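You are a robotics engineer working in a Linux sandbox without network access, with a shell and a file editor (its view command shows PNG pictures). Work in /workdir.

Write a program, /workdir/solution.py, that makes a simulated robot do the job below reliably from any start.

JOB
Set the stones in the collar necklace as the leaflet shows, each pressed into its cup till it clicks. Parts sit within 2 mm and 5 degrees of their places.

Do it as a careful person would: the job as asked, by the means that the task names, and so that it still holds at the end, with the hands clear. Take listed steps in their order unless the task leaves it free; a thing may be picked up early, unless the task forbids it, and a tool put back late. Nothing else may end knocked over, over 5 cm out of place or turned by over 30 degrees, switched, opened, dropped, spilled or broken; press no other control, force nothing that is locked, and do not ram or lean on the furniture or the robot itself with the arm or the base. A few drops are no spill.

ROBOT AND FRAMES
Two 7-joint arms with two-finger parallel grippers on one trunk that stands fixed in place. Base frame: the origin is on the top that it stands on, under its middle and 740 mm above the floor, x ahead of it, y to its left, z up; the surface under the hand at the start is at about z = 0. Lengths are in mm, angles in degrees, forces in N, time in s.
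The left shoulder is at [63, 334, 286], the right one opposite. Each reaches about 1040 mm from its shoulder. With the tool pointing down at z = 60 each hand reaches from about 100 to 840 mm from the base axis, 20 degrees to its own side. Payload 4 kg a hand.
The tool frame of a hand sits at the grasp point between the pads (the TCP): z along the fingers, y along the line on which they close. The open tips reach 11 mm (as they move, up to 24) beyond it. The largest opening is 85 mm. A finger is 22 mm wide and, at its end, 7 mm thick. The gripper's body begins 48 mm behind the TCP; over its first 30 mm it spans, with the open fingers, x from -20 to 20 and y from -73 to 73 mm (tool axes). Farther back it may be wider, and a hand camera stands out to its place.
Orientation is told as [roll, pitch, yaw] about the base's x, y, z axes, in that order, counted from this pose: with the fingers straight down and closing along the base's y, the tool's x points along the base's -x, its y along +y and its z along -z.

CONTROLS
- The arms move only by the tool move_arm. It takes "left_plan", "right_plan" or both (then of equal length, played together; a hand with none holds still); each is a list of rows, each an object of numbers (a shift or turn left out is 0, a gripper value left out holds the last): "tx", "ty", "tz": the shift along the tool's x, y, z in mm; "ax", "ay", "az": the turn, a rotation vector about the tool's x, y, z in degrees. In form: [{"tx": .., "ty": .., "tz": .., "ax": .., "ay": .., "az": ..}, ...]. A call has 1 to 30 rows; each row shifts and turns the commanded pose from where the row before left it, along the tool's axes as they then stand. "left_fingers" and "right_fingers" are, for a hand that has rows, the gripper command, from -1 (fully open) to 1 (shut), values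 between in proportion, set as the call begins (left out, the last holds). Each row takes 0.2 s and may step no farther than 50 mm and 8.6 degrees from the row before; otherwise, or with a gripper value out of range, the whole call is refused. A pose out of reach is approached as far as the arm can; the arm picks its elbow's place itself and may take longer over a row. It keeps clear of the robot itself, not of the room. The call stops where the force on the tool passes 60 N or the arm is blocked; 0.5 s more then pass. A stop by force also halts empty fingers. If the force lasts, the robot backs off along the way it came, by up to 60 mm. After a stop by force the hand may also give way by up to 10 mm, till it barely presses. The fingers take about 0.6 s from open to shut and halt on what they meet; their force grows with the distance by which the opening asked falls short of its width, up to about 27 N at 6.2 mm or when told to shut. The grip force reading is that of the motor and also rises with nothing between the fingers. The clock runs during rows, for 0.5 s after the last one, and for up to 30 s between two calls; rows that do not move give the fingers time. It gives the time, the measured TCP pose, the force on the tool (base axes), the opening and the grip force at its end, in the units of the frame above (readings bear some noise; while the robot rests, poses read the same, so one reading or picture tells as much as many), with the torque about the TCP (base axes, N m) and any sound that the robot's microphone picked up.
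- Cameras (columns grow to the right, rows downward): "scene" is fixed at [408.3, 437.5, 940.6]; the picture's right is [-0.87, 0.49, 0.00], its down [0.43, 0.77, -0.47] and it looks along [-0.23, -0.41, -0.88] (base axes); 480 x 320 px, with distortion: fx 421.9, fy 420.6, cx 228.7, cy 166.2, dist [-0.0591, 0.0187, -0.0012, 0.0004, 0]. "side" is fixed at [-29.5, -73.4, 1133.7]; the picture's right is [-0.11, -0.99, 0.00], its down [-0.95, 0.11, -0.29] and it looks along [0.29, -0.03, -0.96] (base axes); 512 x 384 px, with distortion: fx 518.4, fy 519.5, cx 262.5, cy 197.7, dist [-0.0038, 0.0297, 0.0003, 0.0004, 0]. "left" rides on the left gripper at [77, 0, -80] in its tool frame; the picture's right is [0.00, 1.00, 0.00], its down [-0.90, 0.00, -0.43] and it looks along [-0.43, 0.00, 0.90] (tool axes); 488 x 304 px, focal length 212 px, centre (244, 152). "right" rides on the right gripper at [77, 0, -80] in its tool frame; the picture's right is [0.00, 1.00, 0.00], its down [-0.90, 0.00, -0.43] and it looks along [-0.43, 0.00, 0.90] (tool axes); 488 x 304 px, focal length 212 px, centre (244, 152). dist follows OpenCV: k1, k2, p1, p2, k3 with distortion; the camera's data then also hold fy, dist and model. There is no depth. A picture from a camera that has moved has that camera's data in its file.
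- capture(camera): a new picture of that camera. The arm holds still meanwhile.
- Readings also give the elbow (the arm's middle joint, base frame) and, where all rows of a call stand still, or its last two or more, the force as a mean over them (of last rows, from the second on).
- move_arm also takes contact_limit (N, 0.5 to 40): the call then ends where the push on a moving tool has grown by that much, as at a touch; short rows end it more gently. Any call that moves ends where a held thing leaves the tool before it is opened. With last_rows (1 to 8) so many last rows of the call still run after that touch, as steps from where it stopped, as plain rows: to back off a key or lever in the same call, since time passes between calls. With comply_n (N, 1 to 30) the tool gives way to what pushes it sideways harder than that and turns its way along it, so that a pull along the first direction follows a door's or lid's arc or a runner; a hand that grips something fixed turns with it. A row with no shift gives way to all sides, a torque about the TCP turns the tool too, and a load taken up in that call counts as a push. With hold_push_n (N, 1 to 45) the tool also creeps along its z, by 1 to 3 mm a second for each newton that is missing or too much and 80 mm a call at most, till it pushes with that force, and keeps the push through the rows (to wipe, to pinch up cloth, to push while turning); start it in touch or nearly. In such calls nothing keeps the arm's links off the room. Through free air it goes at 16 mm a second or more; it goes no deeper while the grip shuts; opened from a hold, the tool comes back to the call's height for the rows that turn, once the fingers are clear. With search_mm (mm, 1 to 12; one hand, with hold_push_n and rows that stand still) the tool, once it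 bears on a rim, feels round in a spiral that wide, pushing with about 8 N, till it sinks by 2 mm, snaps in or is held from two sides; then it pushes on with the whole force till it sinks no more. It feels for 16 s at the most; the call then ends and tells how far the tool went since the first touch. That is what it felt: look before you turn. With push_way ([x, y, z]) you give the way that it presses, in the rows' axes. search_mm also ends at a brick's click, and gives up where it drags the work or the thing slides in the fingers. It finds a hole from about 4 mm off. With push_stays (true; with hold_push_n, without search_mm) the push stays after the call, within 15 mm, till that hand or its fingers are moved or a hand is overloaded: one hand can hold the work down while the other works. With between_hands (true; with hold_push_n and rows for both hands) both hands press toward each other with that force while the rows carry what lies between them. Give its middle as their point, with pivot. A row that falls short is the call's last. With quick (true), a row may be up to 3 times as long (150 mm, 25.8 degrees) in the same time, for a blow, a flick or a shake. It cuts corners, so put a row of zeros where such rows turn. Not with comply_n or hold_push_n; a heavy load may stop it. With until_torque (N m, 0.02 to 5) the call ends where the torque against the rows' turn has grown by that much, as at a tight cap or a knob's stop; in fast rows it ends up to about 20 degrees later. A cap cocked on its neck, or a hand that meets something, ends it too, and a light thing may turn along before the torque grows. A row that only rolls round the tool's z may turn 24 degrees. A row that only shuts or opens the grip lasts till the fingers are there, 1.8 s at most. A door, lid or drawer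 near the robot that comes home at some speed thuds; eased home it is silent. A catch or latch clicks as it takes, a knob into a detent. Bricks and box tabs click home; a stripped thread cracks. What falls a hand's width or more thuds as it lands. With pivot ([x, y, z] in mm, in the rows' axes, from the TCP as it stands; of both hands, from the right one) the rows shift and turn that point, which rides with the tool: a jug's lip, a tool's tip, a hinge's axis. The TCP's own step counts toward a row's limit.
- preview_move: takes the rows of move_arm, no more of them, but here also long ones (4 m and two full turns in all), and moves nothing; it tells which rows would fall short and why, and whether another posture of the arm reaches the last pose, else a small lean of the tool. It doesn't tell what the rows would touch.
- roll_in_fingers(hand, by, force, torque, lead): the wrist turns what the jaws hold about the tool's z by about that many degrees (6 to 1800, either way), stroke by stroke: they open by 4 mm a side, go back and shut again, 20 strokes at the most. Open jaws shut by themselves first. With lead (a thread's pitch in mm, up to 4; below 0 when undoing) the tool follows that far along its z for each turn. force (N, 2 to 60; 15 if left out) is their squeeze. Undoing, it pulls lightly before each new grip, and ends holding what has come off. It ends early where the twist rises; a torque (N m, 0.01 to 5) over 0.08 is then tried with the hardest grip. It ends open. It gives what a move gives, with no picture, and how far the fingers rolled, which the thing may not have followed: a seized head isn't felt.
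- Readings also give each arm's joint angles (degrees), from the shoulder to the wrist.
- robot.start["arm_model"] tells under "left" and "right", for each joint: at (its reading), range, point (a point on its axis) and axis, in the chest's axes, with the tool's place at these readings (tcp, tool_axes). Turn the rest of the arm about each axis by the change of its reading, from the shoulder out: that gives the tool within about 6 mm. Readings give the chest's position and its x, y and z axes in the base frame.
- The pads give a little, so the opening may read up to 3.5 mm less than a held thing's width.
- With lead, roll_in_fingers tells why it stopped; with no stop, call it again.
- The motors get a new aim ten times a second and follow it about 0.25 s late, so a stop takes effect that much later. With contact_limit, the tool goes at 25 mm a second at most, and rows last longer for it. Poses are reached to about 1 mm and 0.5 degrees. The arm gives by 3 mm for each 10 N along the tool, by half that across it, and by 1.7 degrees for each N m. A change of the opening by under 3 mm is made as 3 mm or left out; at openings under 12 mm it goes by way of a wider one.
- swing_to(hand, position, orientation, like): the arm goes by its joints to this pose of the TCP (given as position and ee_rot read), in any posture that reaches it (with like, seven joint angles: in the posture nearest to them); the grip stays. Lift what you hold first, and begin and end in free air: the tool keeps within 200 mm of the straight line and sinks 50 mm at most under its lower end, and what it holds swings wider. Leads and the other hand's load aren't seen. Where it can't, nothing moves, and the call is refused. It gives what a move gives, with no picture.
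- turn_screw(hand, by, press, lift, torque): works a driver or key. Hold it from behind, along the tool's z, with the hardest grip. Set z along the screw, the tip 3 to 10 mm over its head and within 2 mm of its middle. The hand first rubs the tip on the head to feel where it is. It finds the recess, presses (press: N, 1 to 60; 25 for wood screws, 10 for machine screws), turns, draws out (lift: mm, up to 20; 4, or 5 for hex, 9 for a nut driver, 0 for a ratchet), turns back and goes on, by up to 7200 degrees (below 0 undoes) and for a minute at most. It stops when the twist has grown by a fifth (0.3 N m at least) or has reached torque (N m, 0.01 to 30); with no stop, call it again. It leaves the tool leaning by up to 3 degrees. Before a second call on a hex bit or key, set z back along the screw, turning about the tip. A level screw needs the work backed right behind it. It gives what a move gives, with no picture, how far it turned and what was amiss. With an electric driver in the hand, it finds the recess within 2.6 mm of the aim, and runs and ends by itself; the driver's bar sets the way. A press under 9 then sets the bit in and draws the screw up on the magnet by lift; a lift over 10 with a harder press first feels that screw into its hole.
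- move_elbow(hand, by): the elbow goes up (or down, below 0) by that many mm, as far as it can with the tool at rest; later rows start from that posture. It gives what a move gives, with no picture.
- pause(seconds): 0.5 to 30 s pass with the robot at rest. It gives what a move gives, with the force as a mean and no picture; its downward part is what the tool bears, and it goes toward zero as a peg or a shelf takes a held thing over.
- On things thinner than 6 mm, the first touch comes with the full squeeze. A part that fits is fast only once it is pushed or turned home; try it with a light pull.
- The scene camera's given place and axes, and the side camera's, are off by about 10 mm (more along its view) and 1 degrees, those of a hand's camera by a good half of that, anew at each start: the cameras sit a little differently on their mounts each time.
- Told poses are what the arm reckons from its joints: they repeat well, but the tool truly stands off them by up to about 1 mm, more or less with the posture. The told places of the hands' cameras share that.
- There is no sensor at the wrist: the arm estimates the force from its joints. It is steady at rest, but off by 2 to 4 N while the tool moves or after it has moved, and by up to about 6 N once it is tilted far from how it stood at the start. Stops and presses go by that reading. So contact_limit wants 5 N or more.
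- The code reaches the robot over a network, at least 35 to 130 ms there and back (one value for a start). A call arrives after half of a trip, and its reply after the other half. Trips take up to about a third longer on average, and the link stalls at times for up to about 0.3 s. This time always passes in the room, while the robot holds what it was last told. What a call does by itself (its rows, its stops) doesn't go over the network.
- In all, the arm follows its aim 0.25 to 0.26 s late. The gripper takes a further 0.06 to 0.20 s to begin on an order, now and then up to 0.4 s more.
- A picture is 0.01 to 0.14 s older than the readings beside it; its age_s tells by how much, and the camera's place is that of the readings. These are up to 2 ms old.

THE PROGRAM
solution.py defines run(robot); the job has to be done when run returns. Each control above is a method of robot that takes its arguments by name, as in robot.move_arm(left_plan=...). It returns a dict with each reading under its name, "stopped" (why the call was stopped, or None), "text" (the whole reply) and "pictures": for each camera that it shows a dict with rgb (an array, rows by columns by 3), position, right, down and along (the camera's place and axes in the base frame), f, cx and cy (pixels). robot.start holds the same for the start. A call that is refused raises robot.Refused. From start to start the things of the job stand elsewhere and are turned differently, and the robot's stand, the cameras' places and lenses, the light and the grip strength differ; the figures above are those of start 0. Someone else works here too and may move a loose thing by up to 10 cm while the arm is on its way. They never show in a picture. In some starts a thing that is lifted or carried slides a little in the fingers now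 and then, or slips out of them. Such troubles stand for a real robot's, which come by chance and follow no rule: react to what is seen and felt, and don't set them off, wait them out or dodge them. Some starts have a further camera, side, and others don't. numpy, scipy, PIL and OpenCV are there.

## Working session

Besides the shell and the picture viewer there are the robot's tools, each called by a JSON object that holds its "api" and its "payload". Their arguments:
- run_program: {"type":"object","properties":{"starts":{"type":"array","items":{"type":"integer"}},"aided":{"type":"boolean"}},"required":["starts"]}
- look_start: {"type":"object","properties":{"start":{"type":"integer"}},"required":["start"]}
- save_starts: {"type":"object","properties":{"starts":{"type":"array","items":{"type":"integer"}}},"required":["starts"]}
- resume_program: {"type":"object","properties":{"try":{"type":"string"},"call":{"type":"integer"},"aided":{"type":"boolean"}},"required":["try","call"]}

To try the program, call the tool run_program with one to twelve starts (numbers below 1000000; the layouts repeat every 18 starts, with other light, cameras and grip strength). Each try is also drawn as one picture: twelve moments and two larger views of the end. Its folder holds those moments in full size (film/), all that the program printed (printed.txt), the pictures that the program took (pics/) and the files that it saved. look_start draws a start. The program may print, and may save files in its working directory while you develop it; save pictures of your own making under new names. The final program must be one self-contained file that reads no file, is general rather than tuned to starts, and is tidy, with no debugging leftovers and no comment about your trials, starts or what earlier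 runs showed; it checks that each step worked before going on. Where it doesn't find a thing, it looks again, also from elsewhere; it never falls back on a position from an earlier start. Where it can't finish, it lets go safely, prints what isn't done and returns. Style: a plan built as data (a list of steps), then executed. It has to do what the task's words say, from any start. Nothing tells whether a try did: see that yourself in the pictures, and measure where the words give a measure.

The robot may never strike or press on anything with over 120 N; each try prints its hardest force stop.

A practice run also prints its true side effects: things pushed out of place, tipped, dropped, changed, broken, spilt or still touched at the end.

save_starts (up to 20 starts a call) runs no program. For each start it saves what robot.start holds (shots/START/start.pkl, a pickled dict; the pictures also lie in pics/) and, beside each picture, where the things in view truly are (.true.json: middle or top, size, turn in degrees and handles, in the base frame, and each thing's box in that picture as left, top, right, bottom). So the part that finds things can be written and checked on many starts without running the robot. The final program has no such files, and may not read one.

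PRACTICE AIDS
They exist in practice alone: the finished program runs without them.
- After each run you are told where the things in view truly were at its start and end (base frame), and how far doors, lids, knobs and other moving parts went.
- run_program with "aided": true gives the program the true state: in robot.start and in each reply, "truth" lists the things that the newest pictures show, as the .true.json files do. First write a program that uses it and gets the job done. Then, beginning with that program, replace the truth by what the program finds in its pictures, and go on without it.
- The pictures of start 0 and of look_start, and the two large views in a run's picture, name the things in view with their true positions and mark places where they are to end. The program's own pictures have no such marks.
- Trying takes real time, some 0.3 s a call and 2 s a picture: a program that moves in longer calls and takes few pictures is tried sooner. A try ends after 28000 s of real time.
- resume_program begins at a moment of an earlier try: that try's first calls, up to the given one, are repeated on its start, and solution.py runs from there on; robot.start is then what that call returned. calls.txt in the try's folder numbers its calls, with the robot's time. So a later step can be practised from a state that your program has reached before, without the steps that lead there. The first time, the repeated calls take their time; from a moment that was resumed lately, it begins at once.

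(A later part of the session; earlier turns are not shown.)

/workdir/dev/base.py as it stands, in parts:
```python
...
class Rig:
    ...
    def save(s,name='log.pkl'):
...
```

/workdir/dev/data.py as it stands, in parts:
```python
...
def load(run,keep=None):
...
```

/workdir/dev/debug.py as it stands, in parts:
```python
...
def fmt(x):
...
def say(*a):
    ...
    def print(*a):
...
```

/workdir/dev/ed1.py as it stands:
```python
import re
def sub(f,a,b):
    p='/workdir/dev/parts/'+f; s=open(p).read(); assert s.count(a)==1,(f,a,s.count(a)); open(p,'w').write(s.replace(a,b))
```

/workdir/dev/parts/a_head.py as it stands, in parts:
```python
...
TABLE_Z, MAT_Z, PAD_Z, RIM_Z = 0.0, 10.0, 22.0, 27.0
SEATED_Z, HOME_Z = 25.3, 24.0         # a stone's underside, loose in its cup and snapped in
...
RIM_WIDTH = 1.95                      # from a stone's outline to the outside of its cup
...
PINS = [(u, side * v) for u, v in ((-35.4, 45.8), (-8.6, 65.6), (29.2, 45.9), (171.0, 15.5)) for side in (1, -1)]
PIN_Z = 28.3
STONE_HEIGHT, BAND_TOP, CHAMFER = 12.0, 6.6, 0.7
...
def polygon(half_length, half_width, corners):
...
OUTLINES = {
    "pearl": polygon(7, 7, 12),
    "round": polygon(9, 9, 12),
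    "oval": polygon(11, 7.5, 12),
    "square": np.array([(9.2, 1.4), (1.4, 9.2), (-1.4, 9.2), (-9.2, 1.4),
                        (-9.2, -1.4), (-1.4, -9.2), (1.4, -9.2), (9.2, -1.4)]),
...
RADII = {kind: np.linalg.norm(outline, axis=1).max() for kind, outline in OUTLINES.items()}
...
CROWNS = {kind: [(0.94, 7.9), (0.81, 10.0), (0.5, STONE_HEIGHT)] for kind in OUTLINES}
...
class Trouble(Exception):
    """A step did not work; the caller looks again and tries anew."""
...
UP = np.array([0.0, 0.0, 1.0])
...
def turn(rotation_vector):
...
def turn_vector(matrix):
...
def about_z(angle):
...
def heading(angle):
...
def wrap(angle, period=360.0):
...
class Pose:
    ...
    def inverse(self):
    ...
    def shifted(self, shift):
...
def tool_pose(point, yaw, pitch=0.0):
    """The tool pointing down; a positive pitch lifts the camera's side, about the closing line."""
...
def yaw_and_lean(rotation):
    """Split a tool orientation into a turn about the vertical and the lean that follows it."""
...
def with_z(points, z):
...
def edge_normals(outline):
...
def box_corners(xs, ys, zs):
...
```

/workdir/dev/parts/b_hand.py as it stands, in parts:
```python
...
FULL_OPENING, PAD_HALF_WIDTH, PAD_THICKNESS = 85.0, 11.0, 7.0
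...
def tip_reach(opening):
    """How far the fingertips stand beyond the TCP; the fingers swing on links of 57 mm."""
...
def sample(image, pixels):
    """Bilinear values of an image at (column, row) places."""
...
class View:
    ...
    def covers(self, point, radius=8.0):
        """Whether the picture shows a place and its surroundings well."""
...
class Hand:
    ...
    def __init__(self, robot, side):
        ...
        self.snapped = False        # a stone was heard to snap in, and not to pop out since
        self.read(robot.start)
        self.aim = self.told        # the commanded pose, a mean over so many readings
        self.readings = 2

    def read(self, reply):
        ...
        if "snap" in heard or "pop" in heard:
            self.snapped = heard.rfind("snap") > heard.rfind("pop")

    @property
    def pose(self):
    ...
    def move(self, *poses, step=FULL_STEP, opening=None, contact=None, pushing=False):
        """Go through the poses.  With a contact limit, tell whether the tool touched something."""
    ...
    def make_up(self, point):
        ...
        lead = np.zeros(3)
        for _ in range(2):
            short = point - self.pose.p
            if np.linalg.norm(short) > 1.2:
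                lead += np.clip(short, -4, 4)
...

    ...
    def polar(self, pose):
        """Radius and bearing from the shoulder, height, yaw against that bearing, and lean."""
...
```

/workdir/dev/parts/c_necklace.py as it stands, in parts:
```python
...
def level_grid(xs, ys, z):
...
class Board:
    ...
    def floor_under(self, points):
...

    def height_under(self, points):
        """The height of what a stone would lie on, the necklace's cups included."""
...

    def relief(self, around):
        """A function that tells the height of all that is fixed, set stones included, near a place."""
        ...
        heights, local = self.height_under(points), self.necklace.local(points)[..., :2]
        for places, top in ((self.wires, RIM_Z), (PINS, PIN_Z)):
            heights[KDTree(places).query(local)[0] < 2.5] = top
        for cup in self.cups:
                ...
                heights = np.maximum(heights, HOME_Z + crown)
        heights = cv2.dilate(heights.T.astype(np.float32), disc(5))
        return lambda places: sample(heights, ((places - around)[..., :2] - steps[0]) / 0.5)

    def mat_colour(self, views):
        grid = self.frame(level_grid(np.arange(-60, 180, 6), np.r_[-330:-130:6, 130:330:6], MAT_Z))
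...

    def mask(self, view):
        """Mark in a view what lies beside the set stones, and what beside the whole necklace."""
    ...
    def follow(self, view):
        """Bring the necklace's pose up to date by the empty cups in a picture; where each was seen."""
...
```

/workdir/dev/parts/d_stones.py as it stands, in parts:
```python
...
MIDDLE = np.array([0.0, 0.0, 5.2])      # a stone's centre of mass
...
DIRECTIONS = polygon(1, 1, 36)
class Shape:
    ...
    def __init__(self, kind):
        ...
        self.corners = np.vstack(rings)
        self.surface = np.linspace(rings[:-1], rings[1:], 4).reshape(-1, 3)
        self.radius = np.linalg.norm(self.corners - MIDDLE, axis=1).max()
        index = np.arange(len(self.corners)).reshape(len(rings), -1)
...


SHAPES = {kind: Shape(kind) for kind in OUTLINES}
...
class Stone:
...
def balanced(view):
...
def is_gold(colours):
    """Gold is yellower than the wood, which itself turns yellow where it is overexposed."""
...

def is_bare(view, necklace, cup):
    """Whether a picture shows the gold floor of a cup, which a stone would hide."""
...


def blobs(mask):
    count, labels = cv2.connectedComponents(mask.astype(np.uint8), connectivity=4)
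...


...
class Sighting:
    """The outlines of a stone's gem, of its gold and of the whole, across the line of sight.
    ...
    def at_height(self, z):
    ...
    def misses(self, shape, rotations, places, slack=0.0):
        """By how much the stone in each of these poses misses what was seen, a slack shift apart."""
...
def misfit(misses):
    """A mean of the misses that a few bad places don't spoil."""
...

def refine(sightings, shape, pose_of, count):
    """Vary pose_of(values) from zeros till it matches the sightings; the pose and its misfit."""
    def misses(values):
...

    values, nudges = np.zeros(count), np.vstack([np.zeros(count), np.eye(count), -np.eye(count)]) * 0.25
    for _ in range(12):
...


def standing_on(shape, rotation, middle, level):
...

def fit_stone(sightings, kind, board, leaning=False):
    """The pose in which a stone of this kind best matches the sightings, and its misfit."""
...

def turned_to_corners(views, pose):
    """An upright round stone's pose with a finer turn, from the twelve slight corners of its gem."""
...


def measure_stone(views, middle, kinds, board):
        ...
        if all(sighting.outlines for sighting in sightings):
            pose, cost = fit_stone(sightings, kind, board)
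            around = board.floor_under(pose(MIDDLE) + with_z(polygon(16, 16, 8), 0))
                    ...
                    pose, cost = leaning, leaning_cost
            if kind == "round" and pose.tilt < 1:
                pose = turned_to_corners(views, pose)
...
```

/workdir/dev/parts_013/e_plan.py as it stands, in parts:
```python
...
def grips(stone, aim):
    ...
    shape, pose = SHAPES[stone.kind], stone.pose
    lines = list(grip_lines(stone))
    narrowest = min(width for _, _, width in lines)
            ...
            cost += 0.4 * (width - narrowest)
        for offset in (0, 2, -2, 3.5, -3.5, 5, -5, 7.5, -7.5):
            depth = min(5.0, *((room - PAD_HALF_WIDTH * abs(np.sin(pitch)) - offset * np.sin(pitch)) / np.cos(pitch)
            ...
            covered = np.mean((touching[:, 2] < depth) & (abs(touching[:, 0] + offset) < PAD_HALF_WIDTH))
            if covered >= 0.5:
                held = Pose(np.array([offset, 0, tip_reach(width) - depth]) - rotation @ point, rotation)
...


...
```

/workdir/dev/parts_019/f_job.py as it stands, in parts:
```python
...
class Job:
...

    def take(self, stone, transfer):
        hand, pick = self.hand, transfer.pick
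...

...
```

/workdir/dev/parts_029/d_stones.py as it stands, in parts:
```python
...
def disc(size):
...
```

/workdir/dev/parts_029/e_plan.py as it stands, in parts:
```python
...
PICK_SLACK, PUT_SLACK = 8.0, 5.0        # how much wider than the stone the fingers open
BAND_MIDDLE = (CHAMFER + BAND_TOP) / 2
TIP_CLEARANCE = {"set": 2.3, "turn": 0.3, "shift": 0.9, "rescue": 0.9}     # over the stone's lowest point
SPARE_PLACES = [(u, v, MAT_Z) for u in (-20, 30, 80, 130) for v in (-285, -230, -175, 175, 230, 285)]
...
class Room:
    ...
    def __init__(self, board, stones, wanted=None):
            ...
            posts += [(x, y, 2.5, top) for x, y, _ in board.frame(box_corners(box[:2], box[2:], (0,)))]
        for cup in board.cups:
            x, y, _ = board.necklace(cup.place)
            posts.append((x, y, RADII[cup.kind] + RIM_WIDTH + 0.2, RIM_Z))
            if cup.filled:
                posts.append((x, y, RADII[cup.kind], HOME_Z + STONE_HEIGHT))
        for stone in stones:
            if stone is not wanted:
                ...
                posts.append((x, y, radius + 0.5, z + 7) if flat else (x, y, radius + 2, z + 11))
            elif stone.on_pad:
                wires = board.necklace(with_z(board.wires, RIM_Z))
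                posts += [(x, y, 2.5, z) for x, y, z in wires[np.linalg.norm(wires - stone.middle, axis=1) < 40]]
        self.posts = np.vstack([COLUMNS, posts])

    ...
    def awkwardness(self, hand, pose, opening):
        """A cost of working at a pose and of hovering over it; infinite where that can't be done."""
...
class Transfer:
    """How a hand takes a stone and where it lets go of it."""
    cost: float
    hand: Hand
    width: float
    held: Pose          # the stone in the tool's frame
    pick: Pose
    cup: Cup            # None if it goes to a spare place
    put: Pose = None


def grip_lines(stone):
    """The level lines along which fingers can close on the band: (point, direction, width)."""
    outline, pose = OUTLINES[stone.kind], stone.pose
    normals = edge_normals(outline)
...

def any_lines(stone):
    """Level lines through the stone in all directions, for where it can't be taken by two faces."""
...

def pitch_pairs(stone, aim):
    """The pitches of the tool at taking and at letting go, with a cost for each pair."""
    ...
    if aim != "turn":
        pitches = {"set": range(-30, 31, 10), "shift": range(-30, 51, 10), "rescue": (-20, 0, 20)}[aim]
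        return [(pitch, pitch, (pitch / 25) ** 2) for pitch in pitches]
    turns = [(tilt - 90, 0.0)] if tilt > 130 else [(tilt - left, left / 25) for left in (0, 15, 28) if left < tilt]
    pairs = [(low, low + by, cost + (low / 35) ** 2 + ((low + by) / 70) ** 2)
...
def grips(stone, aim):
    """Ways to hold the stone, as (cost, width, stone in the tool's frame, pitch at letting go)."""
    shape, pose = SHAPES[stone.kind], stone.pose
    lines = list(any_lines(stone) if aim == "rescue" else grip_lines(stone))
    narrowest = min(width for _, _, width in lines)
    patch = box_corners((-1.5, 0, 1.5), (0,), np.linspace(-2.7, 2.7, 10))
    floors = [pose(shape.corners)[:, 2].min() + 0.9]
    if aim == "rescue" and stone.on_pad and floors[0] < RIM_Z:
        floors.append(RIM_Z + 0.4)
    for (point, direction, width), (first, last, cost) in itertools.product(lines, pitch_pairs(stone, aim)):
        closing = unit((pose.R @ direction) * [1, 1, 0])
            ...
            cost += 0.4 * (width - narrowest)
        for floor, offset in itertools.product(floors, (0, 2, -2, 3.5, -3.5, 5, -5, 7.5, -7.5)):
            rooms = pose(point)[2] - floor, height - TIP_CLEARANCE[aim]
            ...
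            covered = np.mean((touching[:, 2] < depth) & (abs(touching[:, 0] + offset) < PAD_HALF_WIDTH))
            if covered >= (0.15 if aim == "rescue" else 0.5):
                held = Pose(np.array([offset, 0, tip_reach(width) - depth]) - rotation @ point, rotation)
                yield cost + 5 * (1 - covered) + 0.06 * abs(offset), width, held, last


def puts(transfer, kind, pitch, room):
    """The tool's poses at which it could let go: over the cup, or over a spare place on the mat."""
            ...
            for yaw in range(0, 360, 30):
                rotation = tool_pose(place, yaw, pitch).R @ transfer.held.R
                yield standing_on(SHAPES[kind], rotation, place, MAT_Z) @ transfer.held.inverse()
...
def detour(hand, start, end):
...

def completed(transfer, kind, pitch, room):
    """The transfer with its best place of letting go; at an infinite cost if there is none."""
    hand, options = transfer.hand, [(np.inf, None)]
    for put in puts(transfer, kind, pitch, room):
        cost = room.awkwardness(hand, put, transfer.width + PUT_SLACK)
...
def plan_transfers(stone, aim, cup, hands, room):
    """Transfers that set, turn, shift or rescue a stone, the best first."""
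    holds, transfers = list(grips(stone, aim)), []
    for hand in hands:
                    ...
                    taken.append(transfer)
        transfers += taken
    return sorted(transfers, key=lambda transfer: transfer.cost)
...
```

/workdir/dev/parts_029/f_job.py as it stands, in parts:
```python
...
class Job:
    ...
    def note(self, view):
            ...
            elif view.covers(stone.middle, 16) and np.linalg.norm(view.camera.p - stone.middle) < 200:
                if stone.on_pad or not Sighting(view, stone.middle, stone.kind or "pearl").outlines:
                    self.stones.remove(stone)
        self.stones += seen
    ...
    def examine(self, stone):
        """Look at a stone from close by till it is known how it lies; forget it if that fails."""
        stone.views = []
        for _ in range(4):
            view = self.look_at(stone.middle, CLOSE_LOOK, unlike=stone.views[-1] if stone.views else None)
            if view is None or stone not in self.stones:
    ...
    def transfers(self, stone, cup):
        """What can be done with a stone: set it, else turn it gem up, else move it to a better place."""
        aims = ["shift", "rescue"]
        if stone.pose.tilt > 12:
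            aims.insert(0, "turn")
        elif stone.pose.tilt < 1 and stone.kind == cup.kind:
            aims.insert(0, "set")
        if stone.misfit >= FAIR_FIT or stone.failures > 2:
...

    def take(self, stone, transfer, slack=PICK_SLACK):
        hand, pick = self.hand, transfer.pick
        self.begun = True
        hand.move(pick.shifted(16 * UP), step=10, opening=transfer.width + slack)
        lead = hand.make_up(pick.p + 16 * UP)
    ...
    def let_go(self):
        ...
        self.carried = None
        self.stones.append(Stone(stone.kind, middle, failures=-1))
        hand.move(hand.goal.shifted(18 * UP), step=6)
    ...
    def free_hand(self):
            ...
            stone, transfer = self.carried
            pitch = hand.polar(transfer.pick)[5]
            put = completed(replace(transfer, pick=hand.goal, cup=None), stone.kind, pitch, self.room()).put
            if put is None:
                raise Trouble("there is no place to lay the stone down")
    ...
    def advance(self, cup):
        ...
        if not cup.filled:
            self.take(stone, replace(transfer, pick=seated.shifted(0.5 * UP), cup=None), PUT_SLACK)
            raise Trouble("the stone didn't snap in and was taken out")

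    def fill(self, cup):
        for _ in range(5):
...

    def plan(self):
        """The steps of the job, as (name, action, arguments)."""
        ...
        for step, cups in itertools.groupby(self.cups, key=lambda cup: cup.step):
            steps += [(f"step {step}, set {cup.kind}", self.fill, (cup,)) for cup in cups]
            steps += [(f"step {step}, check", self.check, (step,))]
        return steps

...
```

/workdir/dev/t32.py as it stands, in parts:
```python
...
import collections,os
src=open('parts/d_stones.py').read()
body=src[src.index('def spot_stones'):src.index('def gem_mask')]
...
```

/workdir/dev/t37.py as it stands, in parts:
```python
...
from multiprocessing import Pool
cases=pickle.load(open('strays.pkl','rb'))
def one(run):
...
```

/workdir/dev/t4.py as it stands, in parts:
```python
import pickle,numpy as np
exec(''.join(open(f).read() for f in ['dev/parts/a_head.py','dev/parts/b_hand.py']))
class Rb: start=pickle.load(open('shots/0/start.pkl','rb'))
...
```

```bash
cd /workdir/dev; cat > ed2.py <<'E'
from ed1 import sub
s=open('parts/d_stones.py').read()
a=s.index('def fit_stone('); b=s.index('def turned_to_corners')
s=s[:a]+'''def fit_lying(sightings, kind, board):
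    """The pose on one of its faces in which a stone of this kind best matches the sightings, and its misfit."""
    shape, latest = SHAPES[kind], sightings[-1]
    rotations = np.array([about_z(yaw) @ rest for rest in shape.rests.values() for yaw in range(0, 360, 15)])
    places = latest.middle - rotations @ MIDDLE
    rough = sum(misfit(sighting.misses(shape, rotations, places, slack=np.inf)) for sighting in sightings)
    rough = rough.reshape(len(shape.rests), -1)
    chosen = [rotations[rest * rough.shape[1] + rough[rest].argmin()] for rest in rough.min(axis=1).argsort()[:3]]
    near = latest.middle + level_grid(np.arange(-13, 14), np.arange(-13, 14), 0).reshape(-1, 3)
    results = []
    for rotation, level in itertools.product(chosen, set(board.floor_under(near))):
        start = latest.at_height(level + 6)

        def pose_of(values):
            return standing_on(shape, about_z(values[2] * 5) @ rotation, start + [*values[:2], 0], level)

        pose, cost = refine(sightings, shape, pose_of, 3)
        corners = pose(shape.corners * [0.8, 0.8, 1])
        sunk = (board.floor_under(corners) - corners[:, 2]).max() > 4
        borne = board.floor_under(pose(MIDDLE) + with_z(polygon(2, 2, 4), 0)).max() >= level
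        results.append((pose, cost + 0.2 * (sunk or not borne) + 0.06 * (abs(wrap(pose.tilt, 90)) > 1)))
    return min(results, key=lambda result: result[1])


def fit_leaning(sightings, kind, board):
    """The like for a stone that may lean on something: breed poses that match well and rest low."""
    shape, latest, dice = SHAPES[kind], sightings[-1], np.random.default_rng(0)
    relief = board.relief(latest.middle)
    rotations = Rotation.from_quat(dice.normal(size=(40, 4))).as_matrix()
    rotations[:len(shape.rests[:20])] = 0
    return None


'''+s[b:]
E
cat > lean.py <<'E'
PAR=dict(low=0.03,slack=1.5)
def fit_leaning(sightings, kind, board):
    """The like for a stone that may lean on something: breed poses that match well and rest low."""
    shape, latest, dice = SHAPES[kind], sightings[-1], np.random.default_rng(0)
    relief = board.relief(latest.middle)
    rotations = np.array([about_z(yaw) @ turn([0, tilt, 0]) for yaw in range(0, 360, 90) for tilt in range(0, 181, 20)])
    middles = np.tile(latest.at_height(board.floor_under(latest.middle) + 8), (len(rotations), 1))
    for spread in (3.0, 2.0, 1.3, 0.8, 0.5, 0.3):
        scale = spread * (np.arange(20 * len(rotations)) % 20 > 0)[:, None]
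        rotations = np.repeat(rotations, 20, axis=0) @ turn(dice.normal(size=(len(scale), 3)) * scale * [6, 6, 15])
        middles = np.repeat(middles, 20, axis=0) + dice.normal(size=(len(scale), 3)) * scale
        points = (shape.surface - MIDDLE) @ rotations.transpose(0, 2, 1) + middles[:, None]
        middles[:, 2] += (relief(points) - points[..., 2]).max(axis=1)
        places = middles - rotations @ MIDDLE
        misfits = misfit(all_misses(sightings, shape, rotations, places))
        best = np.argsort(misfits + PAR['low'] * middles[:, 2])[:30]
        rotations, middles = rotations[best], middles[best]
    return Pose(places[best[0]], rotations[0]), float(misfits[best[0]])
def all_misses(sightings, shape, rotations, places):
    return np.hstack([sighting.misses(shape, rotations, places, slack=PAR['slack'] * (sighting is not sightings[-1])) for sighting in sightings])
_ms=measure_stone
def measure_stone(views, middle, kinds, board):
    kind,=kinds
    sightings = [Sighting(view, middle, kind) for view in views]
    if all(sighting.outlines for sighting in sightings): return (kind,*fit_leaning(sightings,kind,board))
E
cat > ed2.py <<'E'
from ed1 import sub
sub('c_necklace.py','''        heights = cv2.dilate(heights.T.astype(np.float32), disc(5))
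''','''        heights = cv2.dilate(heights.T.astype(np.float32), disc(1 + 2 * round(margin / 0.5)))
''')
sub('c_necklace.py','def relief(self, around):','def relief(self, around, margin=0.0):')
sub('c_necklace.py','query(local)[0] < 2.5]','query(local)[0] < 2.0]')
sub('c_necklace.py','((self.wires, RIM_Z), (PINS','((self.wires, WIRE_Z), (PINS')
sub('a_head.py','PIN_Z = 28.3','WIRE_Z, PIN_Z = 26.0, 28.3')
sub('d_stones.py','''        self.surface = np.linspace(rings[:-1], rings[1:], 4).reshape(-1, 3)
''','''        rings_and_faces = np.array([rings[0] * [0, 0, 1], *rings, rings[-1] * [0, 0, 1]])
        self.surface = np.linspace(rings_and_faces[:-1], rings_and_faces[1:], 3, endpoint=False).reshape(-1, 3)
''')
E
python ed2.py; sed 's/^cases=pickle/exec(open("lean.py").read()); PAR.update(eval(sys.argv[1]))\ncases=pickle/' t37.py > t43.py; time python t43.py "{}"
```

```text
9_start111 493 oval [76.7 16.8 31.0] 126 ((No 2) (No 2) (No 2) (No 2)) ((6.02 -1.24 157.85 0.04) (3.42 -1.91 158.75 0.08) (3.54 -1.89 164.56 0.06))
9_start117 541 oval [102.3 63.1 31.0] 25 ((ov 3) (ov 3) (ov 3) (ov 4)) ((1.36 -0.21 20.49 0.06) (0.98 0.09 20.56 0.06) (3.05 -2.13 7.03 0.10))
9_start117 808 oval [87.8 -40.8 29.0] 90 ((ov 3) (No 5) (No 5) (ov 3)) ((1.54 0.26 121.52 0.62) (5.72 0.18 109.27 0.45) (1.75 1.60 74.37 0.31))
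9_start120 788 oval [79.7 16.6 32.0] 14 ((ov 0) (ov 2) (ov 5) (ov 1)) ((0.95 0.08 12.65 0.11) (2.82 -1.11 19.47 0.34) (1.10 0.54 7.16 0.28))
9_start121 620 round [63.2 -67.2 30.0] 147 ((No 3) (No 5) (No 3) (No 5)) ((3.23 -1.04 165.06 0.08) None (3.57 -1.09 165.65 0.12))
69 158 none 1 >2.5 8 >4 2 median 1.027828314032248
real	1m22.315s
user	2m36.752s
sys	0m1.173s
```

```bash
cd /workdir/dev; for p in "dict(low=0.012)" "dict(slack=0.7)" "dict(slack=0.7,low=0.015)"; do echo $p; python t43.py "$p"; done
```

```text
dict(low=0.012)
9_start111 493 oval [76.7 16.8 31.0] 126 ((No 2) (No 2) (No 2) (No 2)) ((5.78 -0.73 163.21 0.04) (3.24 -1.04 165.76 0.07) (3.75 -1.91 164.37 0.05))
9_start117 808 oval [87.8 -40.8 29.0] 90 ((ov 3) (No 5) (No 5) (ov 3)) ((1.38 0.25 119.87 0.62) (5.52 0.63 108.31 0.47) (1.79 1.84 69.92 0.31))
9_start121 122 pearl [54.1 -30.8 30.0] 34 ((pe 1) (pe 2) (pe 3)) ((0.92 1.41 25.63 0.11) (2.65 2.59 32.82 0.05))
9_start121 620 round [63.2 -67.2 30.0] 147 ((No 3) (No 5) (No 3) (No 5)) ((3.13 -1.02 164.66 0.09) None (3.28 -1.00 163.72 0.12))
69 158 none 1 >2.5 7 >4 2 median 1.0253326364205986
dict(slack=0.7)
9_start111 493 oval [76.7 16.8 31.0] 126 ((No 2) (No 2) (No 2) (No 2)) ((3.89 -0.68 159.56 0.06) (2.38 -1.23 154.62 0.10) (3.33 -1.74 172.81 0.07))
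9_start117 808 oval [87.8 -40.8 29.0] 90 ((ov 3) (No 5) (No 5) (ov 3)) ((1.36 0.26 122.98 0.62) (5.77 0.26 109.65 0.45) (1.61 1.31 78.77 0.32))
9_start121 620 round [63.2 -67.2 30.0] 147 ((No 3) (No 5) (No 3) (No 5)) ((3.11 -1.05 165.22 0.08) None (3.41 -1.04 165.05 0.12))
69 158 none 1 >2.5 5 >4 1 median 0.9995479918465963
dict(slack=0.7,low=0.015)
9_start111 493 oval [76.7 16.8 31.0] 126 ((No 2) (No 2) (No 2) (No 2)) ((3.89 -0.37 157.72 0.05) (2.46 -0.77 154.46 0.09) (3.55 -1.74 174.38 0.07))
9_start113 656 oval [73.0 44.7 30.0] 84 ((No 5) (ov 2) (No 5) (ov 2)) ((0.90 1.85 67.20 0.28) (3.03 0.70 112.03 0.29) (1.32 0.76 100.31 0.23))
9_start117 364 round [136.3 16.4 31.0] 24 ((ro 3) (ro 1) (ro 3) (ro 3)) ((1.28 0.20 19.61 0.04) (1.56 0.08 26.78 0.05) (2.56 0.92 13.30 0.22))
9_start121 620 round [63.2 -67.2 30.0] 147 ((No 3) (No 5) (No 3) (No 5)) ((3.33 -0.95 164.99 0.08) None (3.51 -0.96 163.14 0.12))
69 158 none 1 >2.5 6 >4 0 median 1.0372705845774672
```

```bash
cd /workdir/runs; grep -n -E "283.0, -69.0|Trouble|plan |took" 029_start120/dbg.txt | awk -F: '$1>0' | sed -n '/283.0, -69.0/,$p' | head -50 | cut -c1-170
```

```text
52:#141   stray None [284.3 -74.4 28.0] T:pear [283.0, -69.0, 29.0] y-157.0 t90
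53:#144   fit pearl 1 (pearl [282.8 -71.8 28.8] 90.00 -157.81 0.14) T:pear [283.0, -69.0, 29.0] y-157.0 t90
54:#147   fit pearl 2 (pearl [282.3 -70.6 28.8] 90.00 -155.99 0.10) T:pear [283.0, -69.0, 29.0] y-157.0 t90
55:#147   plan turn ((r 7.10 0 244)) 1
56:#150 PRINT Trouble at "step 2, set pearl": the stone doesn't lie as it did.
58:#157   plan set ((r 3.00 0 195) (r 3.00 0 225) (r 3.10 0 165) (r 3.20 0 135) (r 3.30 0 105) (r 3.50 0 75)) 11
60:#160   plan set ((r 2.30 0 195) (r 2.90 0 165) (r 3.00 0 135) (r 3.00 0 226) (r 3.10 0 105) (r 3.20 -10 195)) 11
62:#165   took [0.34 -0.35 0.85] gap 13.70 13.52 held [0.00 0.00 26.7] pitch 0.00 0.00 (66.20 60.80 -24.70 64.70 25.30 59.50 0.40)
71:#181   plan set ((r 5.20 -10 65) (r 5.30 -10 95) (r 5.60 -20 95) (r 5.70 -20 65) (r 6.00 -20 35)) 5
77:#188   plan set ((r 4.60 -10 67) (r 4.70 -20 37) (r 4.90 -10 97) (r 5.20 -20 67) (r 5.30 -20 97) (r 5.30 -10 37)) 6
81:#195   took [0.23 -0.98 -0.04] gap 14.10 13.52 held [8.75 -0.00 27.7] pitch -20.00 -20.00 (75.10 51.50 -0.50 85.10 -26.20 31.40 -115.60)
83:#199 PRINT Trouble at "step 2, set pearl": dropped on purpose.
84:#204   stray None [285.0 -72.4 28.0] T:pear [283.0, -69.0, 29.0] y-158.0 t90
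85:#207   fit None 1 (pearl [281.8 -71.0 28.8] 90.00 -155.24 0.17) T:pear [283.0, -69.0, 29.0] y-158.0 t90
86:#210   fit None 2 (pearl [282.9 -71.0 28.8] 90.00 -153.67 0.18) T:pear [283.0, -69.0, 29.0] y-158.0 t90
87:#210   plan turn ((r 7.90 0 247)) 1
88:#213 PRINT Trouble at "step 2, set pearl": the stone doesn't lie as it did.
90:#221   stray pearl [280.1 -68.5 28.0] T:pear [283.0, -69.0, 29.0] y-158.0 t90
92:#224   fit pearl 1 (pearl [281.7 -70.7 28.8] 90.00 -155.87 0.12) T:pear [283.0, -69.0, 29.0] y-158.0 t90
93:#227   fit pearl 2 (pearl [282.7 -71.4 28.8] 90.00 -156.13 0.11) T:pear [283.0, -69.0, 29.0] y-158.0 t90
94:#227   plan turn ((r 7.80 0 244)) 1
95:#230 PRINT Trouble at "step 2, set pearl": the stone doesn't lie as it did.
97:#240   stray pearl [280.4 -68.1 28.0] T:pear [283.0, -69.0, 29.0] y-158.0 t90
99:#243   fit pearl 1 (pearl [282.1 -71.2 28.8] 90.00 -156.88 0.18) T:pear [283.0, -69.0, 29.0] y-158.0 t90
100:#246   fit pearl 2 (pearl [282.7 -71.5 28.8] 90.00 -157.18 0.12) T:pear [283.0, -69.0, 29.0] y-158.0 t90
101:#246   plan turn ((r 7.70 0 243)) 1
102:#249 PRINT Trouble at "step 2, set pearl": the stone doesn't lie as it did.
104:#257   stray pearl [280.1 -68.3 28.0] T:pear [283.0, -69.0, 29.0] y-158.0 t90
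106:#260   fit pearl 1 (pearl [282.0 -71.1 28.8] 90.00 -155.72 0.16) T:pear [283.0, -69.0, 29.0] y-158.0 t90
107:#263   fit pearl 2 (pearl [282.8 -71.8 28.8] 90.00 -156.61 0.12) T:pear [283.0, -69.0, 29.0] y-158.0 t90
108:#263   plan turn ((r 7.80 0 244)) 1
109:#266 PRINT Trouble at "step 2, set pearl": the stone doesn't lie as it did.
111:#274   stray pearl [281.0 -67.4 28.0] T:pear [283.0, -69.0, 29.0] y-158.0 t90
113:#277   fit pearl 1 (pearl [282.1 -71.2 28.8] 90.00 -157.36 0.17) T:pear [283.0, -69.0, 29.0] y-158.0 t90
114:#280   fit pearl 2 (pearl [283.0 -71.5 28.8] 90.00 -156.70 0.10) T:pear [283.0, -69.0, 29.0] y-158.0 t90
115:#280   plan turn ((r 7.70 0 244)) 1
116:#283 PRINT Trouble at "step 2, set pearl": the stone doesn't lie as it did.
118:#293   stray pearl [280.1 -68.4 28.0] T:pear [283.0, -69.0, 29.0] y-158.0 t90
120:#296   fit pearl 1 (pearl [282.1 -71.2 28.8] 90.00 -156.49 0.17) T:pear [283.0, -69.0, 29.0] y-158.0 t90
121:#299   fit pearl 2 (pearl [282.9 -71.8 28.8] 90.00 -156.52 0.11) T:pear [283.0, -69.0, 29.0] y-158.0 t90
122:#299   plan turn ((r 7.70 0 244)) 1
123:#302 PRINT Trouble at "step 2, set pearl": the stone doesn't lie as it did.
125:#310   stray pearl [280.3 -68.4 28.0] T:pear [283.0, -69.0, 29.0] y-158.0 t90
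127:#313   fit pearl 1 (pearl [282.1 -71.0 28.8] 90.00 -156.14 0.18) T:pear [283.0, -69.0, 29.0] y-158.0 t90
128:#316   fit pearl 2 (pearl [283.0 -71.6 28.8] 90.00 -155.77 0.11) T:pear [283.0, -69.0, 29.0] y-158.0 t90
129:#316   plan turn ((r 7.70 0 245)) 1
130:#319 PRINT Trouble at "step 2, set pearl": the stone doesn't lie as it did.
133:#327   plan turn ((l 5.80 70 141) (r 6.10 -25 213) (l 6.20 -20 321) (l 7.80 -25 321)) 4
135:#330   plan turn ((r 5.50 -25 213) (l 5.90 70 140) (l 6.60 -20 321) (l 8.00 -25 321)) 4
136:#334   took [-0.41 0.11 -0.32] gap 13.70 13.52 held [-6.54 0.00 20.3] pitch -25.00 65.00 (45.50 55.80 -30.80 86.00 34.30 73.00 -0.60)
```

```bash
cd /workdir/dev; cat > ed2.py <<'E'
from ed1 import sub
def cut(f,a,b,new):
    p='/workdir/dev/parts/'+f; s=open(p).read(); i=s.index(a); j=s.index(b,i); open(p,'w').write(s[:i]+new+s[j:])
cut('c_necklace.py','    def height_under','    def mat_colour','''    def relief(self, around, margin=0.0):
        """A function that tells, near a place, the height of floor, necklace and set stones."""
        steps = np.arange(-50, 50, 0.5)
        points = around + level_grid(steps, steps, 0)
        heights, local = self.floor_under(points), self.necklace.local(points)[..., :2]
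        for places, top in ((self.wires, WIRE_Z), (PINS, PIN_Z)):
            heights[KDTree(places).query(local)[0] < 2.0] = top
        for cup in self.cups:
            outline, normals = OUTLINES[cup.kind], edge_normals(OUTLINES[cup.kind])
            across, edges = (local - cup.place[:2]) @ normals.T, (outline * normals).sum(axis=1)
            beyond, scale = (across - edges).max(axis=-1), (across / edges).max(axis=-1)
            inside = SEATED_Z
            if cup.filled:
                inside = HOME_Z + np.interp(scale, *zip(*CROWNS[cup.kind][::-1], (1.0, BAND_TOP)))
            heights = np.select([beyond < 0.3, beyond < RIM_WIDTH], [inside, RIM_Z], heights)
        heights = cv2.dilate(heights.T.astype(np.float32), disc(1 + 2 * round(margin / 0.5)))
        return lambda places: sample(heights, ((places - around)[..., :2] - steps[0]) / 0.5)

''')
cut('d_stones.py','def refine(','    values, nudges','''def all_misses(sightings, shape, rotations, places, slack):
    """The misses in all sightings; the arm's error gives some slack to all but the latest."""
    return np.hstack([sighting.misses(shape, rotations, places, slack * (sighting is not sightings[-1]))
                      for sighting in sightings])


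def refine(sightings, shape, pose_of, count):
    """Vary pose_of(values) from zeros till it matches the sightings; the pose and its misfit."""
    def misses(values):
        poses = [pose_of(row) for row in np.atleast_2d(values)]
        rotations, places = np.array([pose.R for pose in poses]), np.array([pose.p for pose in poses])
        return all_misses(sightings, shape, rotations, places, slack=1.5)

''')
cut('d_stones.py','def fit_stone(','def turned_to_corners','''def fit_lying(sightings, kind, board):
    """The pose, on one of its faces, in which a stone best matches the sightings, and its misfit."""
    shape, latest = SHAPES[kind], sightings[-1]
    rotations = np.array([about_z(yaw) @ rest for rest in shape.rests.values() for yaw in range(0, 360, 15)])
    places = latest.middle - rotations @ MIDDLE
    rough = sum(misfit(sighting.misses(shape, rotations, places, slack=np.inf)) for sighting in sightings)
    rough = rough.reshape(len(shape.rests), -1)
    chosen = [rotations[rest * rough.shape[1] + rough[rest].argmin()] for rest in rough.min(axis=1).argsort()[:3]]
    near = latest.middle + level_grid(np.arange(-13, 14), np.arange(-13, 14), 0).reshape(-1, 3)
    results = []
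    for rotation, level in itertools.product(chosen, set(board.floor_under(near))):
        start = latest.at_height(level + 6)

        def pose_of(values):
            return standing_on(shape, about_z(values[2] * 5) @ rotation, start + [*values[:2], 0], level)

        pose, cost = refine(sightings, shape, pose_of, 3)
        corners = pose(shape.corners * [0.8, 0.8, 1])
        sunk = (board.floor_under(corners) - corners[:, 2]).max() > 4
        borne = board.floor_under(pose(MIDDLE) + with_z(polygon(2, 2, 4), 0)).max() >= level
        results.append((pose, cost + 0.2 * (sunk or not borne) + 0.06 * (abs(wrap(pose.tilt, 90)) > 1)))
    return min(results, key=lambda result: result[1])


def fit_leaning(sightings, kind, board):
    """The like for a stone that may lean on something: vary the poses that match well and rest low."""
    shape, latest, dice = SHAPES[kind], sightings[-1], np.random.default_rng(0)
    relief = board.relief(latest.middle)
    rotations = np.array([about_z(yaw) @ turn([0, tilt, 0]) for yaw in range(0, 360, 90) for tilt in range(0, 181, 20)])
    middles = np.tile(latest.at_height(board.floor_under(latest.middle) + 8), (len(rotations), 1))
    for spread in (3.0, 2.0, 1.3, 0.8, 0.5, 0.3):
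        rotations, middles = np.repeat(rotations, 20, axis=0), np.repeat(middles, 20, axis=0)
        changes = spread * dice.normal(size=(len(middles), 6))
        changes[::20] = 0
        rotations, middles = rotations @ turn(changes[:, :3] * [6, 6, 15]), middles + changes[:, 3:]
        points = (shape.surface - MIDDLE) @ rotations.transpose(0, 2, 1) + middles[:, None]
        middles[:, 2] += (relief(points) - points[..., 2]).max(axis=1)
        places = middles - rotations @ MIDDLE
        misfits = misfit(all_misses(sightings, shape, rotations, places, slack=0.7))
        best = np.argsort(misfits + 0.025 * middles[:, 2])[:30]
        rotations, middles = rotations[best], middles[best]
    return Pose(places[best[0]], rotations[0]), float(misfits[best[0]])


''')
cut('d_stones.py','            pose, cost = fit_stone(','            if kind == "round" and','''            pose, cost = fit_lying(sightings, kind, board)
            around = board.floor_under(pose(MIDDLE) + with_z(polygon(16, 16, 8), 0))
            on_pad = around.min() == PAD_Z
            if len(views) > 1 and (on_pad or (cost > 0.3 and np.ptp(around) > 0)):
                leaning, leaning_cost = fit_leaning(sightings, kind, board)
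                if on_pad or leaning_cost < 0.7 * cost:
                    pose, cost = leaning, leaning_cost
''')
cut('d_stones.py','def is_bare','def blobs','''def shows_stone(view, necklace, cup):
    """Whether a picture shows a stone in the cup or its bare gold floor; None where glare hides which."""
    middle = np.vstack([polygon(2, 2, 6), polygon(4, 4, 12)]) + cup.place[:2]
    pixels = view.pixels(necklace(with_z(middle, RIM_Z + 2)))
    if is_gold(sample(balanced(view), pixels)).mean() > 0.75:
        return False
    return None if (sample(view.rgb, pixels)[:, :2].min(axis=1) > 205).mean() > 0.3 else True


''')
# planning
sub('e_plan.py','''        for cup in board.cups:
            x, y, _ = board.necklace(cup.place)
            posts.append((x, y, RADII[cup.kind] + RIM_WIDTH + 0.2, RIM_Z))
            if cup.filled:
                posts.append((x, y, RADII[cup.kind], HOME_Z + STONE_HEIGHT))
''','''        if wanted is None or not wanted.on_pad:     # else the grips are fitted to the necklace itself
            for cup in board.cups:
                x, y, _ = board.necklace(cup.place)
                posts.append((x, y, RADII[cup.kind] + RIM_WIDTH + 0.2, RIM_Z))
                if cup.filled:
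                    posts.append((x, y, RADII[cup.kind], HOME_Z + STONE_HEIGHT))
''')
cut('e_plan.py','            elif stone.on_pad:','        self.posts = ','')
sub('e_plan.py',', "shift": 0.9, "rescue": 0.9}',', "shift": 0.9}')
cut('e_plan.py','    cost: float\n    hand: Hand','def grip_lines','''    cost: float
    width: float
    held: Pose          # the stone in the tool's frame
    pitch: float        # of the tool at letting go
    slack: float = PICK_SLACK
    hand: Hand = None
    pick: Pose = None
    put: Pose = None
    cup: Cup = None     # None if it goes to a spare place


''')
cut('e_plan.py','def any_lines','def pitch_pairs','')
sub('e_plan.py','''        pitches = {"set": range(-30, 31, 10), "shift": range(-30, 51, 10), "rescue": (-20, 0, 20)}[aim]
        return [(pitch, pitch, (pitch / 25) ** 2) for pitch in pitches]
''','''        return [(pitch, pitch, (pitch / 25) ** 2) for pitch in range(-30, 31 if aim == "set" else 51, 10)]
''')
sub('e_plan.py','''    """Ways to hold the stone, as (cost, width, stone in the tool's frame, pitch at letting go)."""
''','''    """Ways to hold the stone by two faces of its band."""
''')
sub('e_plan.py','list(any_lines(stone) if aim == "rescue" else grip_lines(stone))','list(grip_lines(stone))')
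cut('e_plan.py','    floors = [pose','    for (point, direction','''    floor = pose(shape.corners)[:, 2].min() + 0.9
''')
sub('e_plan.py','for floor, offset in itertools.product(floors, (0, 2, -2, 3.5, -3.5, 5, -5, 7.5, -7.5)):','for offset in (0, 2, -2, 3.5, -3.5, 5, -5, 7.5, -7.5):')
sub('e_plan.py','if covered >= (0.15 if aim == "rescue" else 0.5):','if covered >= 0.5:')
sub('e_plan.py','''                yield cost + 5 * (1 - covered) + 0.06 * abs(offset), width, held, last

''','''                yield Transfer(cost + 5 * (1 - covered) + 0.06 * abs(offset), width, held, last)


def swept_by_fingers(opening):
    """Points of the underside of the space through which the fingers shut, in the tool frame."""
    inner = opening / 2
    ends = box_corners(np.linspace(-11, 11, 12), np.linspace(-1, 1, 25) * (inner + PAD_THICKNESS), (0,))
    sides = box_corners((-11, 11), ends[:25, 1], range(-12, 0, 2))
    links = box_corners(range(-8, 9, 4), np.outer((-1, 1), inner + np.array([9, 12, 15])).ravel(), (-6,))
    return np.vstack([ends, sides, links]) + tip_reach(opening) * UP


def pinches(stone, board):
    """Ways to hold a stone however it lies, with the fingertips as low as the things round it allow."""
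    relief, surface = board.relief(stone.middle, margin=1.0), stone.pose(SHAPES[stone.kind].surface)
    narrowest = np.ptp(surface[:, :2] @ DIRECTIONS.T, axis=0).min()
    offsets = np.arange(-16, 17, 2.0)
    for yaw, pitch, slack in itertools.product(range(0, 360, 10), range(-40, 41, 20), (5, 8, 14)):
        tool = tool_pose(stone.middle, yaw, pitch)
        across = tool.local(surface)[:, 1]
        width = float(np.ptp(across))
        tip = tip_reach(width)
        places = tool([0, across.min() + width / 2, -tip]) + offsets[:, None] * heading(yaw)
        swept = swept_by_fingers(width + slack) @ tool.R.T + places[:, None]
        places[:, 2] += (np.maximum(relief(swept), surface[:, 2].min() + 0.3) - swept[..., 2]).max(axis=1) + 0.6
        local = (surface - places[:, None]) @ tool.R
        depth = np.minimum(tip - local[..., 2], PAD_HALF_WIDTH - abs(local[..., 0]))
        # By how much the part between the pads is narrower than the whole, should the hand be a little off.
        covered = depth > np.array([0.5, 2.5, 4.5])[:, None, None]
        spans = np.where(covered, across, -50).max(axis=2) - np.where(covered, across, 50).min(axis=2)
        losses = np.minimum(width - spans, 8.0)
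        costs = np.array([1.0, 0.5, 0.2]) @ losses + 0.06 * abs(offsets)
        best = costs.argmin()
        if losses[0, best] < 4:
            cost = costs[best] + 0.4 * (width - narrowest) + (pitch / 35) ** 2 + 12 / slack
            cost += (stone.failures > 1) * np.cos(np.radians(2 * yaw + 137 * stone.failures))    # try other sides
            yield Transfer(cost, width, Pose(places[best], tool.R).inverse() @ stone.pose, pitch, slack)

''')
sub('e_plan.py','def puts(transfer, kind, pitch, room):','def puts(transfer, kind, room):')
sub('e_plan.py','tool_pose(place, yaw, pitch).R','tool_pose(place, yaw, transfer.pitch).R')
sub('e_plan.py','def completed(transfer, kind, pitch, room):','def completed(transfer, kind, room):')
sub('e_plan.py','in puts(transfer, kind, pitch, room)','in puts(transfer, kind, room)')
cut('e_plan.py','    holds, transfers = list','        transfers += taken','''    holds, transfers = list(pinches(stone, room.board) if aim == "rescue" else grips(stone, aim)), []
    for hand in hands:
        picks = []
        for hold in holds:
            pick = stone.pose @ hold.held.inverse()
            cost = hold.cost + room.awkwardness(hand, pick, hold.width + hold.slack)
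            if np.isfinite(cost):
                cost += 1.5 if hand.parked else detour(hand, hand.goal, pick) + 0.5 * (not hovers(hand, pick))
                picks.append(replace(hold, cost=cost, hand=hand, pick=pick, cup=cup))
        taken = []
        for transfer in sorted(picks, key=lambda transfer: transfer.cost):
            apart = [abs(turn_vector(other.pick.R.T @ transfer.pick.R)).max() for other in taken]
            if len(taken) < 10 and min(apart, default=90) > 4:
                transfer = completed(transfer, stone.kind, room)
                if np.isfinite(transfer.cost):
                    taken.append(transfer)
''')
# job
sub('f_job.py','''        aims = ["shift", "rescue"]
        if stone.pose.tilt > 12:
''','''        aims = ["shift", "rescue"]
        if stone.on_pad:
            aims = ["rescue"]
        elif stone.pose.tilt > 12:
''')
sub('f_job.py','def take(self, stone, transfer, slack=PICK_SLACK):','def take(self, stone, transfer):')
sub('f_job.py','opening=transfer.width + slack)','opening=transfer.width + transfer.slack)')
sub('f_job.py','''        for _ in range(2):
            if not hand.move(pick.shifted(lead), step=3, contact=7) or hand.pose.p[2] < pick.p[2] + 1.0:
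''','''        low_enough = pick.p[2] + (2.5 if stone.on_pad else 1.0)
        for _ in range(2):
            if not hand.move(pick.shifted(lead), step=3, contact=7) or hand.pose.p[2] < low_enough:
''')
sub('f_job.py','Stone(stone.kind, middle, failures=-1)','Stone(None if stone.on_pad else stone.kind, middle, failures=-1)')
sub('f_job.py','''            pitch = hand.polar(transfer.pick)[5]
            put = completed(replace(transfer, pick=hand.goal, cup=None), stone.kind, pitch, self.room()).put
''','''            transfer = replace(transfer, pitch=hand.polar(transfer.pick)[5], pick=hand.goal, cup=None)
            put = completed(transfer, stone.kind, self.room()).put
''')
sub('f_job.py','pick=seated.shifted(0.5 * UP), cup=None), PUT_SLACK)','pick=seated.shifted(0.5 * UP), slack=PUT_SLACK, cup=None))')
sub('f_job.py','''                if stone.on_pad or not Sighting(view, stone.middle, stone.kind or "pearl").outlines:
''','''                doubtful = stone.on_pad and stone.pose is None
                if doubtful or not Sighting(view, stone.middle, stone.kind or "pearl").outlines:
''')
sub('f_job.py','''        stone.views = []
        for _ in range(4):
''','''        stone.pose, stone.views = None, []
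        for _ in range(4):
''')
cut('f_job.py','    def fill(self','    def plan(self','''    def inspect(self):
        """Look at the set stones, from elsewhere if glare hides some, and note any cup that is bare."""
        unseen, view = [cup for cup in self.cups if cup.filled], None
        for _ in range(4 if self.hand.popped else 2):
            if unseen:
                view = self.view_of(self.board.necklace([cup.place for cup in unseen]).mean(axis=0), WIDE_LOOK, view)
            if unseen and view is not None:
                self.board.follow(view)
                shown = {cup: shows_stone(view, self.board.necklace, cup) for cup in unseen
                         if view.covers(self.board.necklace(cup.place))}
                for cup in shown:
                    cup.filled = shown[cup] is not False
                unseen = [cup for cup in unseen if shown.get(cup) is None]
                say('  check', len(shown), len(unseen), [cup.filled for cup in shown].count(False))  # DBG
        for hand in self.hands:
            hand.popped = False

    def fill(self, last):
        """Fill a cup; before it, any earlier one that has lost its stone."""
        for _ in range(7):
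            if any(hand.popped for hand in self.hands):
                self.inspect()
            empty = [cup for cup in self.cups[:self.cups.index(last) + 1] if not cup.filled]
            if not empty:
                return
            self.advance(empty[0])
        raise Trouble("the stone doesn't come to lie ready for setting")

    def check(self, last):
        self.inspect()
        self.fill(last)

''')
sub('f_job.py','''            steps += [(f"step {step}, set {cup.kind}", self.fill, (cup,)) for cup in cups]
            steps += [(f"step {step}, check", self.check, (step,))]
''','''            cups = list(cups)
            steps += [(f"step {step}, set {cup.kind}", self.fill, (cup,)) for cup in cups]
            steps += [(f"step {step}, check", self.check, (cups[-1],))]
''')
sub('f_job.py','range(4 if self.hand.popped else 2)','range(4 if any(hand.popped for hand in self.hands) else 2)')
sub('b_hand.py','''        self.read(robot.start)
''','''        self.popped = False         # one was heard to pop out since the cups were last looked at
        self.read(robot.start)
''')
sub('b_hand.py','''            self.snapped = heard.rfind("snap") > heard.rfind("pop")
''','''            self.snapped = heard.rfind("snap") > heard.rfind("pop")
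            self.popped |= not self.snapped
''')
E
python ed2.py && ./build.sh && python t37.py && python t42.py g1.pkl
```

```text
1945 solution.py
9_start111 493 oval [76.7 16.8 31.0] 126 ((No 2) (No 2) (No 2) (No 2)) ((5.80 -0.78 158.65 0.06) (2.08 -1.10 148.84 0.09) (3.42 -1.50 171.15 0.07))
9_start113 656 oval [73.0 44.7 30.0] 84 ((No 5) (ov 2) (No 5) (ov 2)) ((1.32 1.83 113.08 0.25) (2.74 0.63 108.47 0.30) (1.38 0.87 105.80 0.23))
9_start117 808 oval [87.8 -40.8 29.0] 90 ((ov 3) (No 5) (No 5) (ov 3)) ((1.33 0.24 120.11 0.62) (5.74 0.22 110.30 0.45) (1.83 1.45 77.09 0.31))
9_start119 494 round [62.4 -102.0 31.0] 23 ((ro 2) (ro 1) (ro 3)) ((1.14 -3.00 0.00 0.17) (2.58 -3.00 0.00 0.18))
9_start120 788 oval [79.7 16.6 32.0] 14 ((ov 0) (ov 2) (ov 5) (ov 1)) ((0.77 0.49 9.10 0.10) (2.51 -1.08 20.20 0.41) (1.19 0.26 14.82 0.37))
9_start121 620 round [63.2 -67.2 30.0] 147 ((No 3) (No 5) (No 3) (No 5)) ((3.51 -1.11 166.33 0.09) None (3.55 -0.95 163.02 0.12))
69 158 none 1 >2.5 8 >4 2 median 1.0684052118770673
491 none 0 pos>2.5 3 med 0.8625867955776318 tilt wrong 7 yaw>4 20 misfit>.3 22 >.6 1
```

```bash
cd /workdir/dev; cat > ed2.py <<'E'
from ed1 import sub
sub('d_stones.py','on_pad = around.min() == PAD_Z','on_pad = pose(MIDDLE)[2] > PAD_Z')
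E
python ed2.py; cat > p5.py <<'E'
from data import *
cases=pickle.load(open('strays.pkl','rb')); ims=[]
want={('111',493),('114',504),('120',788),('121',620),('113',566),('113',656),('117',808),('120',670),('112',97),('120',144),('117',541),('116',527)}
for c in cases:
    if (c['run'][-3:],c['tags'][0]) not in want: continue
    views=load(c['run'],lambda e:e['tag'] in c['tags'][:3]); b=views[-1].board
    for v in views: b.mask(v)
    k,pose,cost=measure_stone(views,c['p'],{c['kind']},b); st=Stone(k,pose(MIDDLE),pose)
    t=time.time(); H=sorted(pinches(st,b),key=lambda h:h.cost); t=time.time()-t
    print(c['run'],c['tags'][0],k,fmt(pose([0,0,6])-c['p']),round(pose.tilt),c['tilt'],len(H),round(t,1))
    for h in H[:6:2]:
        pick=pose@h.held.inverse(); print('    ',fmt((h.cost,h.width,h.slack,h.pitch,yaw_and_lean(pick.R)[0],pick(swept_by_fingers(h.width))[:,2].min())))
    g=st.middle+level_grid(np.arange(-36,36,.25),np.arange(-36,36,.25),0); hm=b.relief(st.middle)(g)
    im=cv2.applyColorMap(np.clip((hm-20)*15,0,255).astype(np.uint8),cv2.COLORMAP_BONE).copy()
    px=lambda p:((p-st.middle)[...,1::-1]+36)*4
    cv2.polylines(im,[cv2.convexHull(px(pose(SHAPES[k].corners)).astype(np.int32))],1,(0,255,0),1)
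    if H:
        h=H[0]; pick=pose@h.held.inverse()
        P=pick(swept_by_fingers(h.width+h.slack)); loc=swept_by_fingers(h.width+h.slack)
        for p,l in zip(P,loc):
            if p[2]<36 and abs(l[1])>(h.width+h.slack)/2-.5: cv2.circle(im,tuple(px(p).astype(int)),1,(255,int(np.clip((p[2]-22)*18,0,255)),0),-1)
    ims.append(im)
save('a.png',grid(ims,4))
E
python p5.py
```

```text
029_start111 493 oval [-2.16 0.04 -1.18] 150 126.0 106 0.4
     (8.60 15.44 14 0 0.00 35.89)
     (8.68 15.65 14 -20 10.00 31.13)
     (8.99 15.65 14 0 10.00 35.88)
029_start112 97 pearl [0.66 0.60 0.41] 11 21.0 540 0.5
     (1.00 14.00 14 0 120.00 26.98)
     (1.00 13.74 14 0 130.00 27.00)
     (1.07 13.95 14 0 100.00 26.99)
029_start113 566 oval [1.93 0.23 0.21] 63 73.0 196 0.4
     (6.45 15.68 14 0 30.00 29.36)
     (6.84 15.68 14 20 30.00 29.72)
     (6.89 22.28 14 40 120.00 26.88)
029_start113 656 oval [0.91 0.49 1.70] 69 84.0 358 0.4
     (6.08 19.63 14 20 30.00 26.04)
     (6.54 21.55 14 -40 110.00 27.39)
     (6.54 21.55 14 -40 -70.00 27.20)
029_start114 504 round [-0.06 0.35 0.55] 15 22.0 234 0.4
     (3.53 18.15 14 0 10.00 26.72)
     (3.86 18.15 14 20 -170.00 26.85)
     (4.17 18.15 8 0 10.00 27.21)
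029_start116 527 oval [-0.94 0.25 1.33] 140 180.0 258 0.4
     (2.56 16.50 14 0 -120.00 26.83)
     (2.99 17.43 14 0 70.00 26.77)
     (3.28 16.50 8 0 -120.00 27.27)
029_start117 541 oval [-0.93 -0.24 0.12] 18 25.0 540 0.4
     (1.33 15.94 14 0 -10.00 26.86)
     (1.37 15.92 14 0 -20.00 26.86)
     (1.65 16.03 14 -20 0.00 23.13)
029_start117 808 oval [-0.49 -0.83 0.52] 126 90.0 214 0.4
     (4.38 21.16 14 -20 100.00 25.71)
     (5.43 20.80 14 0 -70.00 28.52)
     (5.52 20.80 8 -20 110.00 26.14)
029_start120 144 pearl [-1.54 -1.22 0.01] 90 90.0 412 0.5
     (2.91 15.22 14 0 50.00 26.91)
     (3.03 14.32 14 0 -70.00 26.96)
     (3.06 14.26 14 0 40.00 28.44)
029_start120 670 round [-1.48 0.02 -0.27] 109 90.0 306 0.4
     (3.68 18.45 14 20 60.00 25.76)
     (4.51 18.45 8 20 60.00 26.22)
     (4.69 18.30 14 -40 50.00 27.50)
029_start120 788 oval [-0.51 -0.60 -0.52] 15 14.0 236 0.4
     (6.72 21.04 14 40 -70.00 27.61)
     (7.00 21.04 14 -40 -70.00 27.64)
     (7.51 21.04 8 -40 -70.00 27.58)
029_start121 620 round [-1.60 2.29 -1.05] 165 147.0 540 0.4
     (1.11 18.04 14 0 90.00 29.32)
     (1.14 17.69 14 0 80.00 29.63)
     (1.17 18.27 14 0 -40.00 26.72)
```

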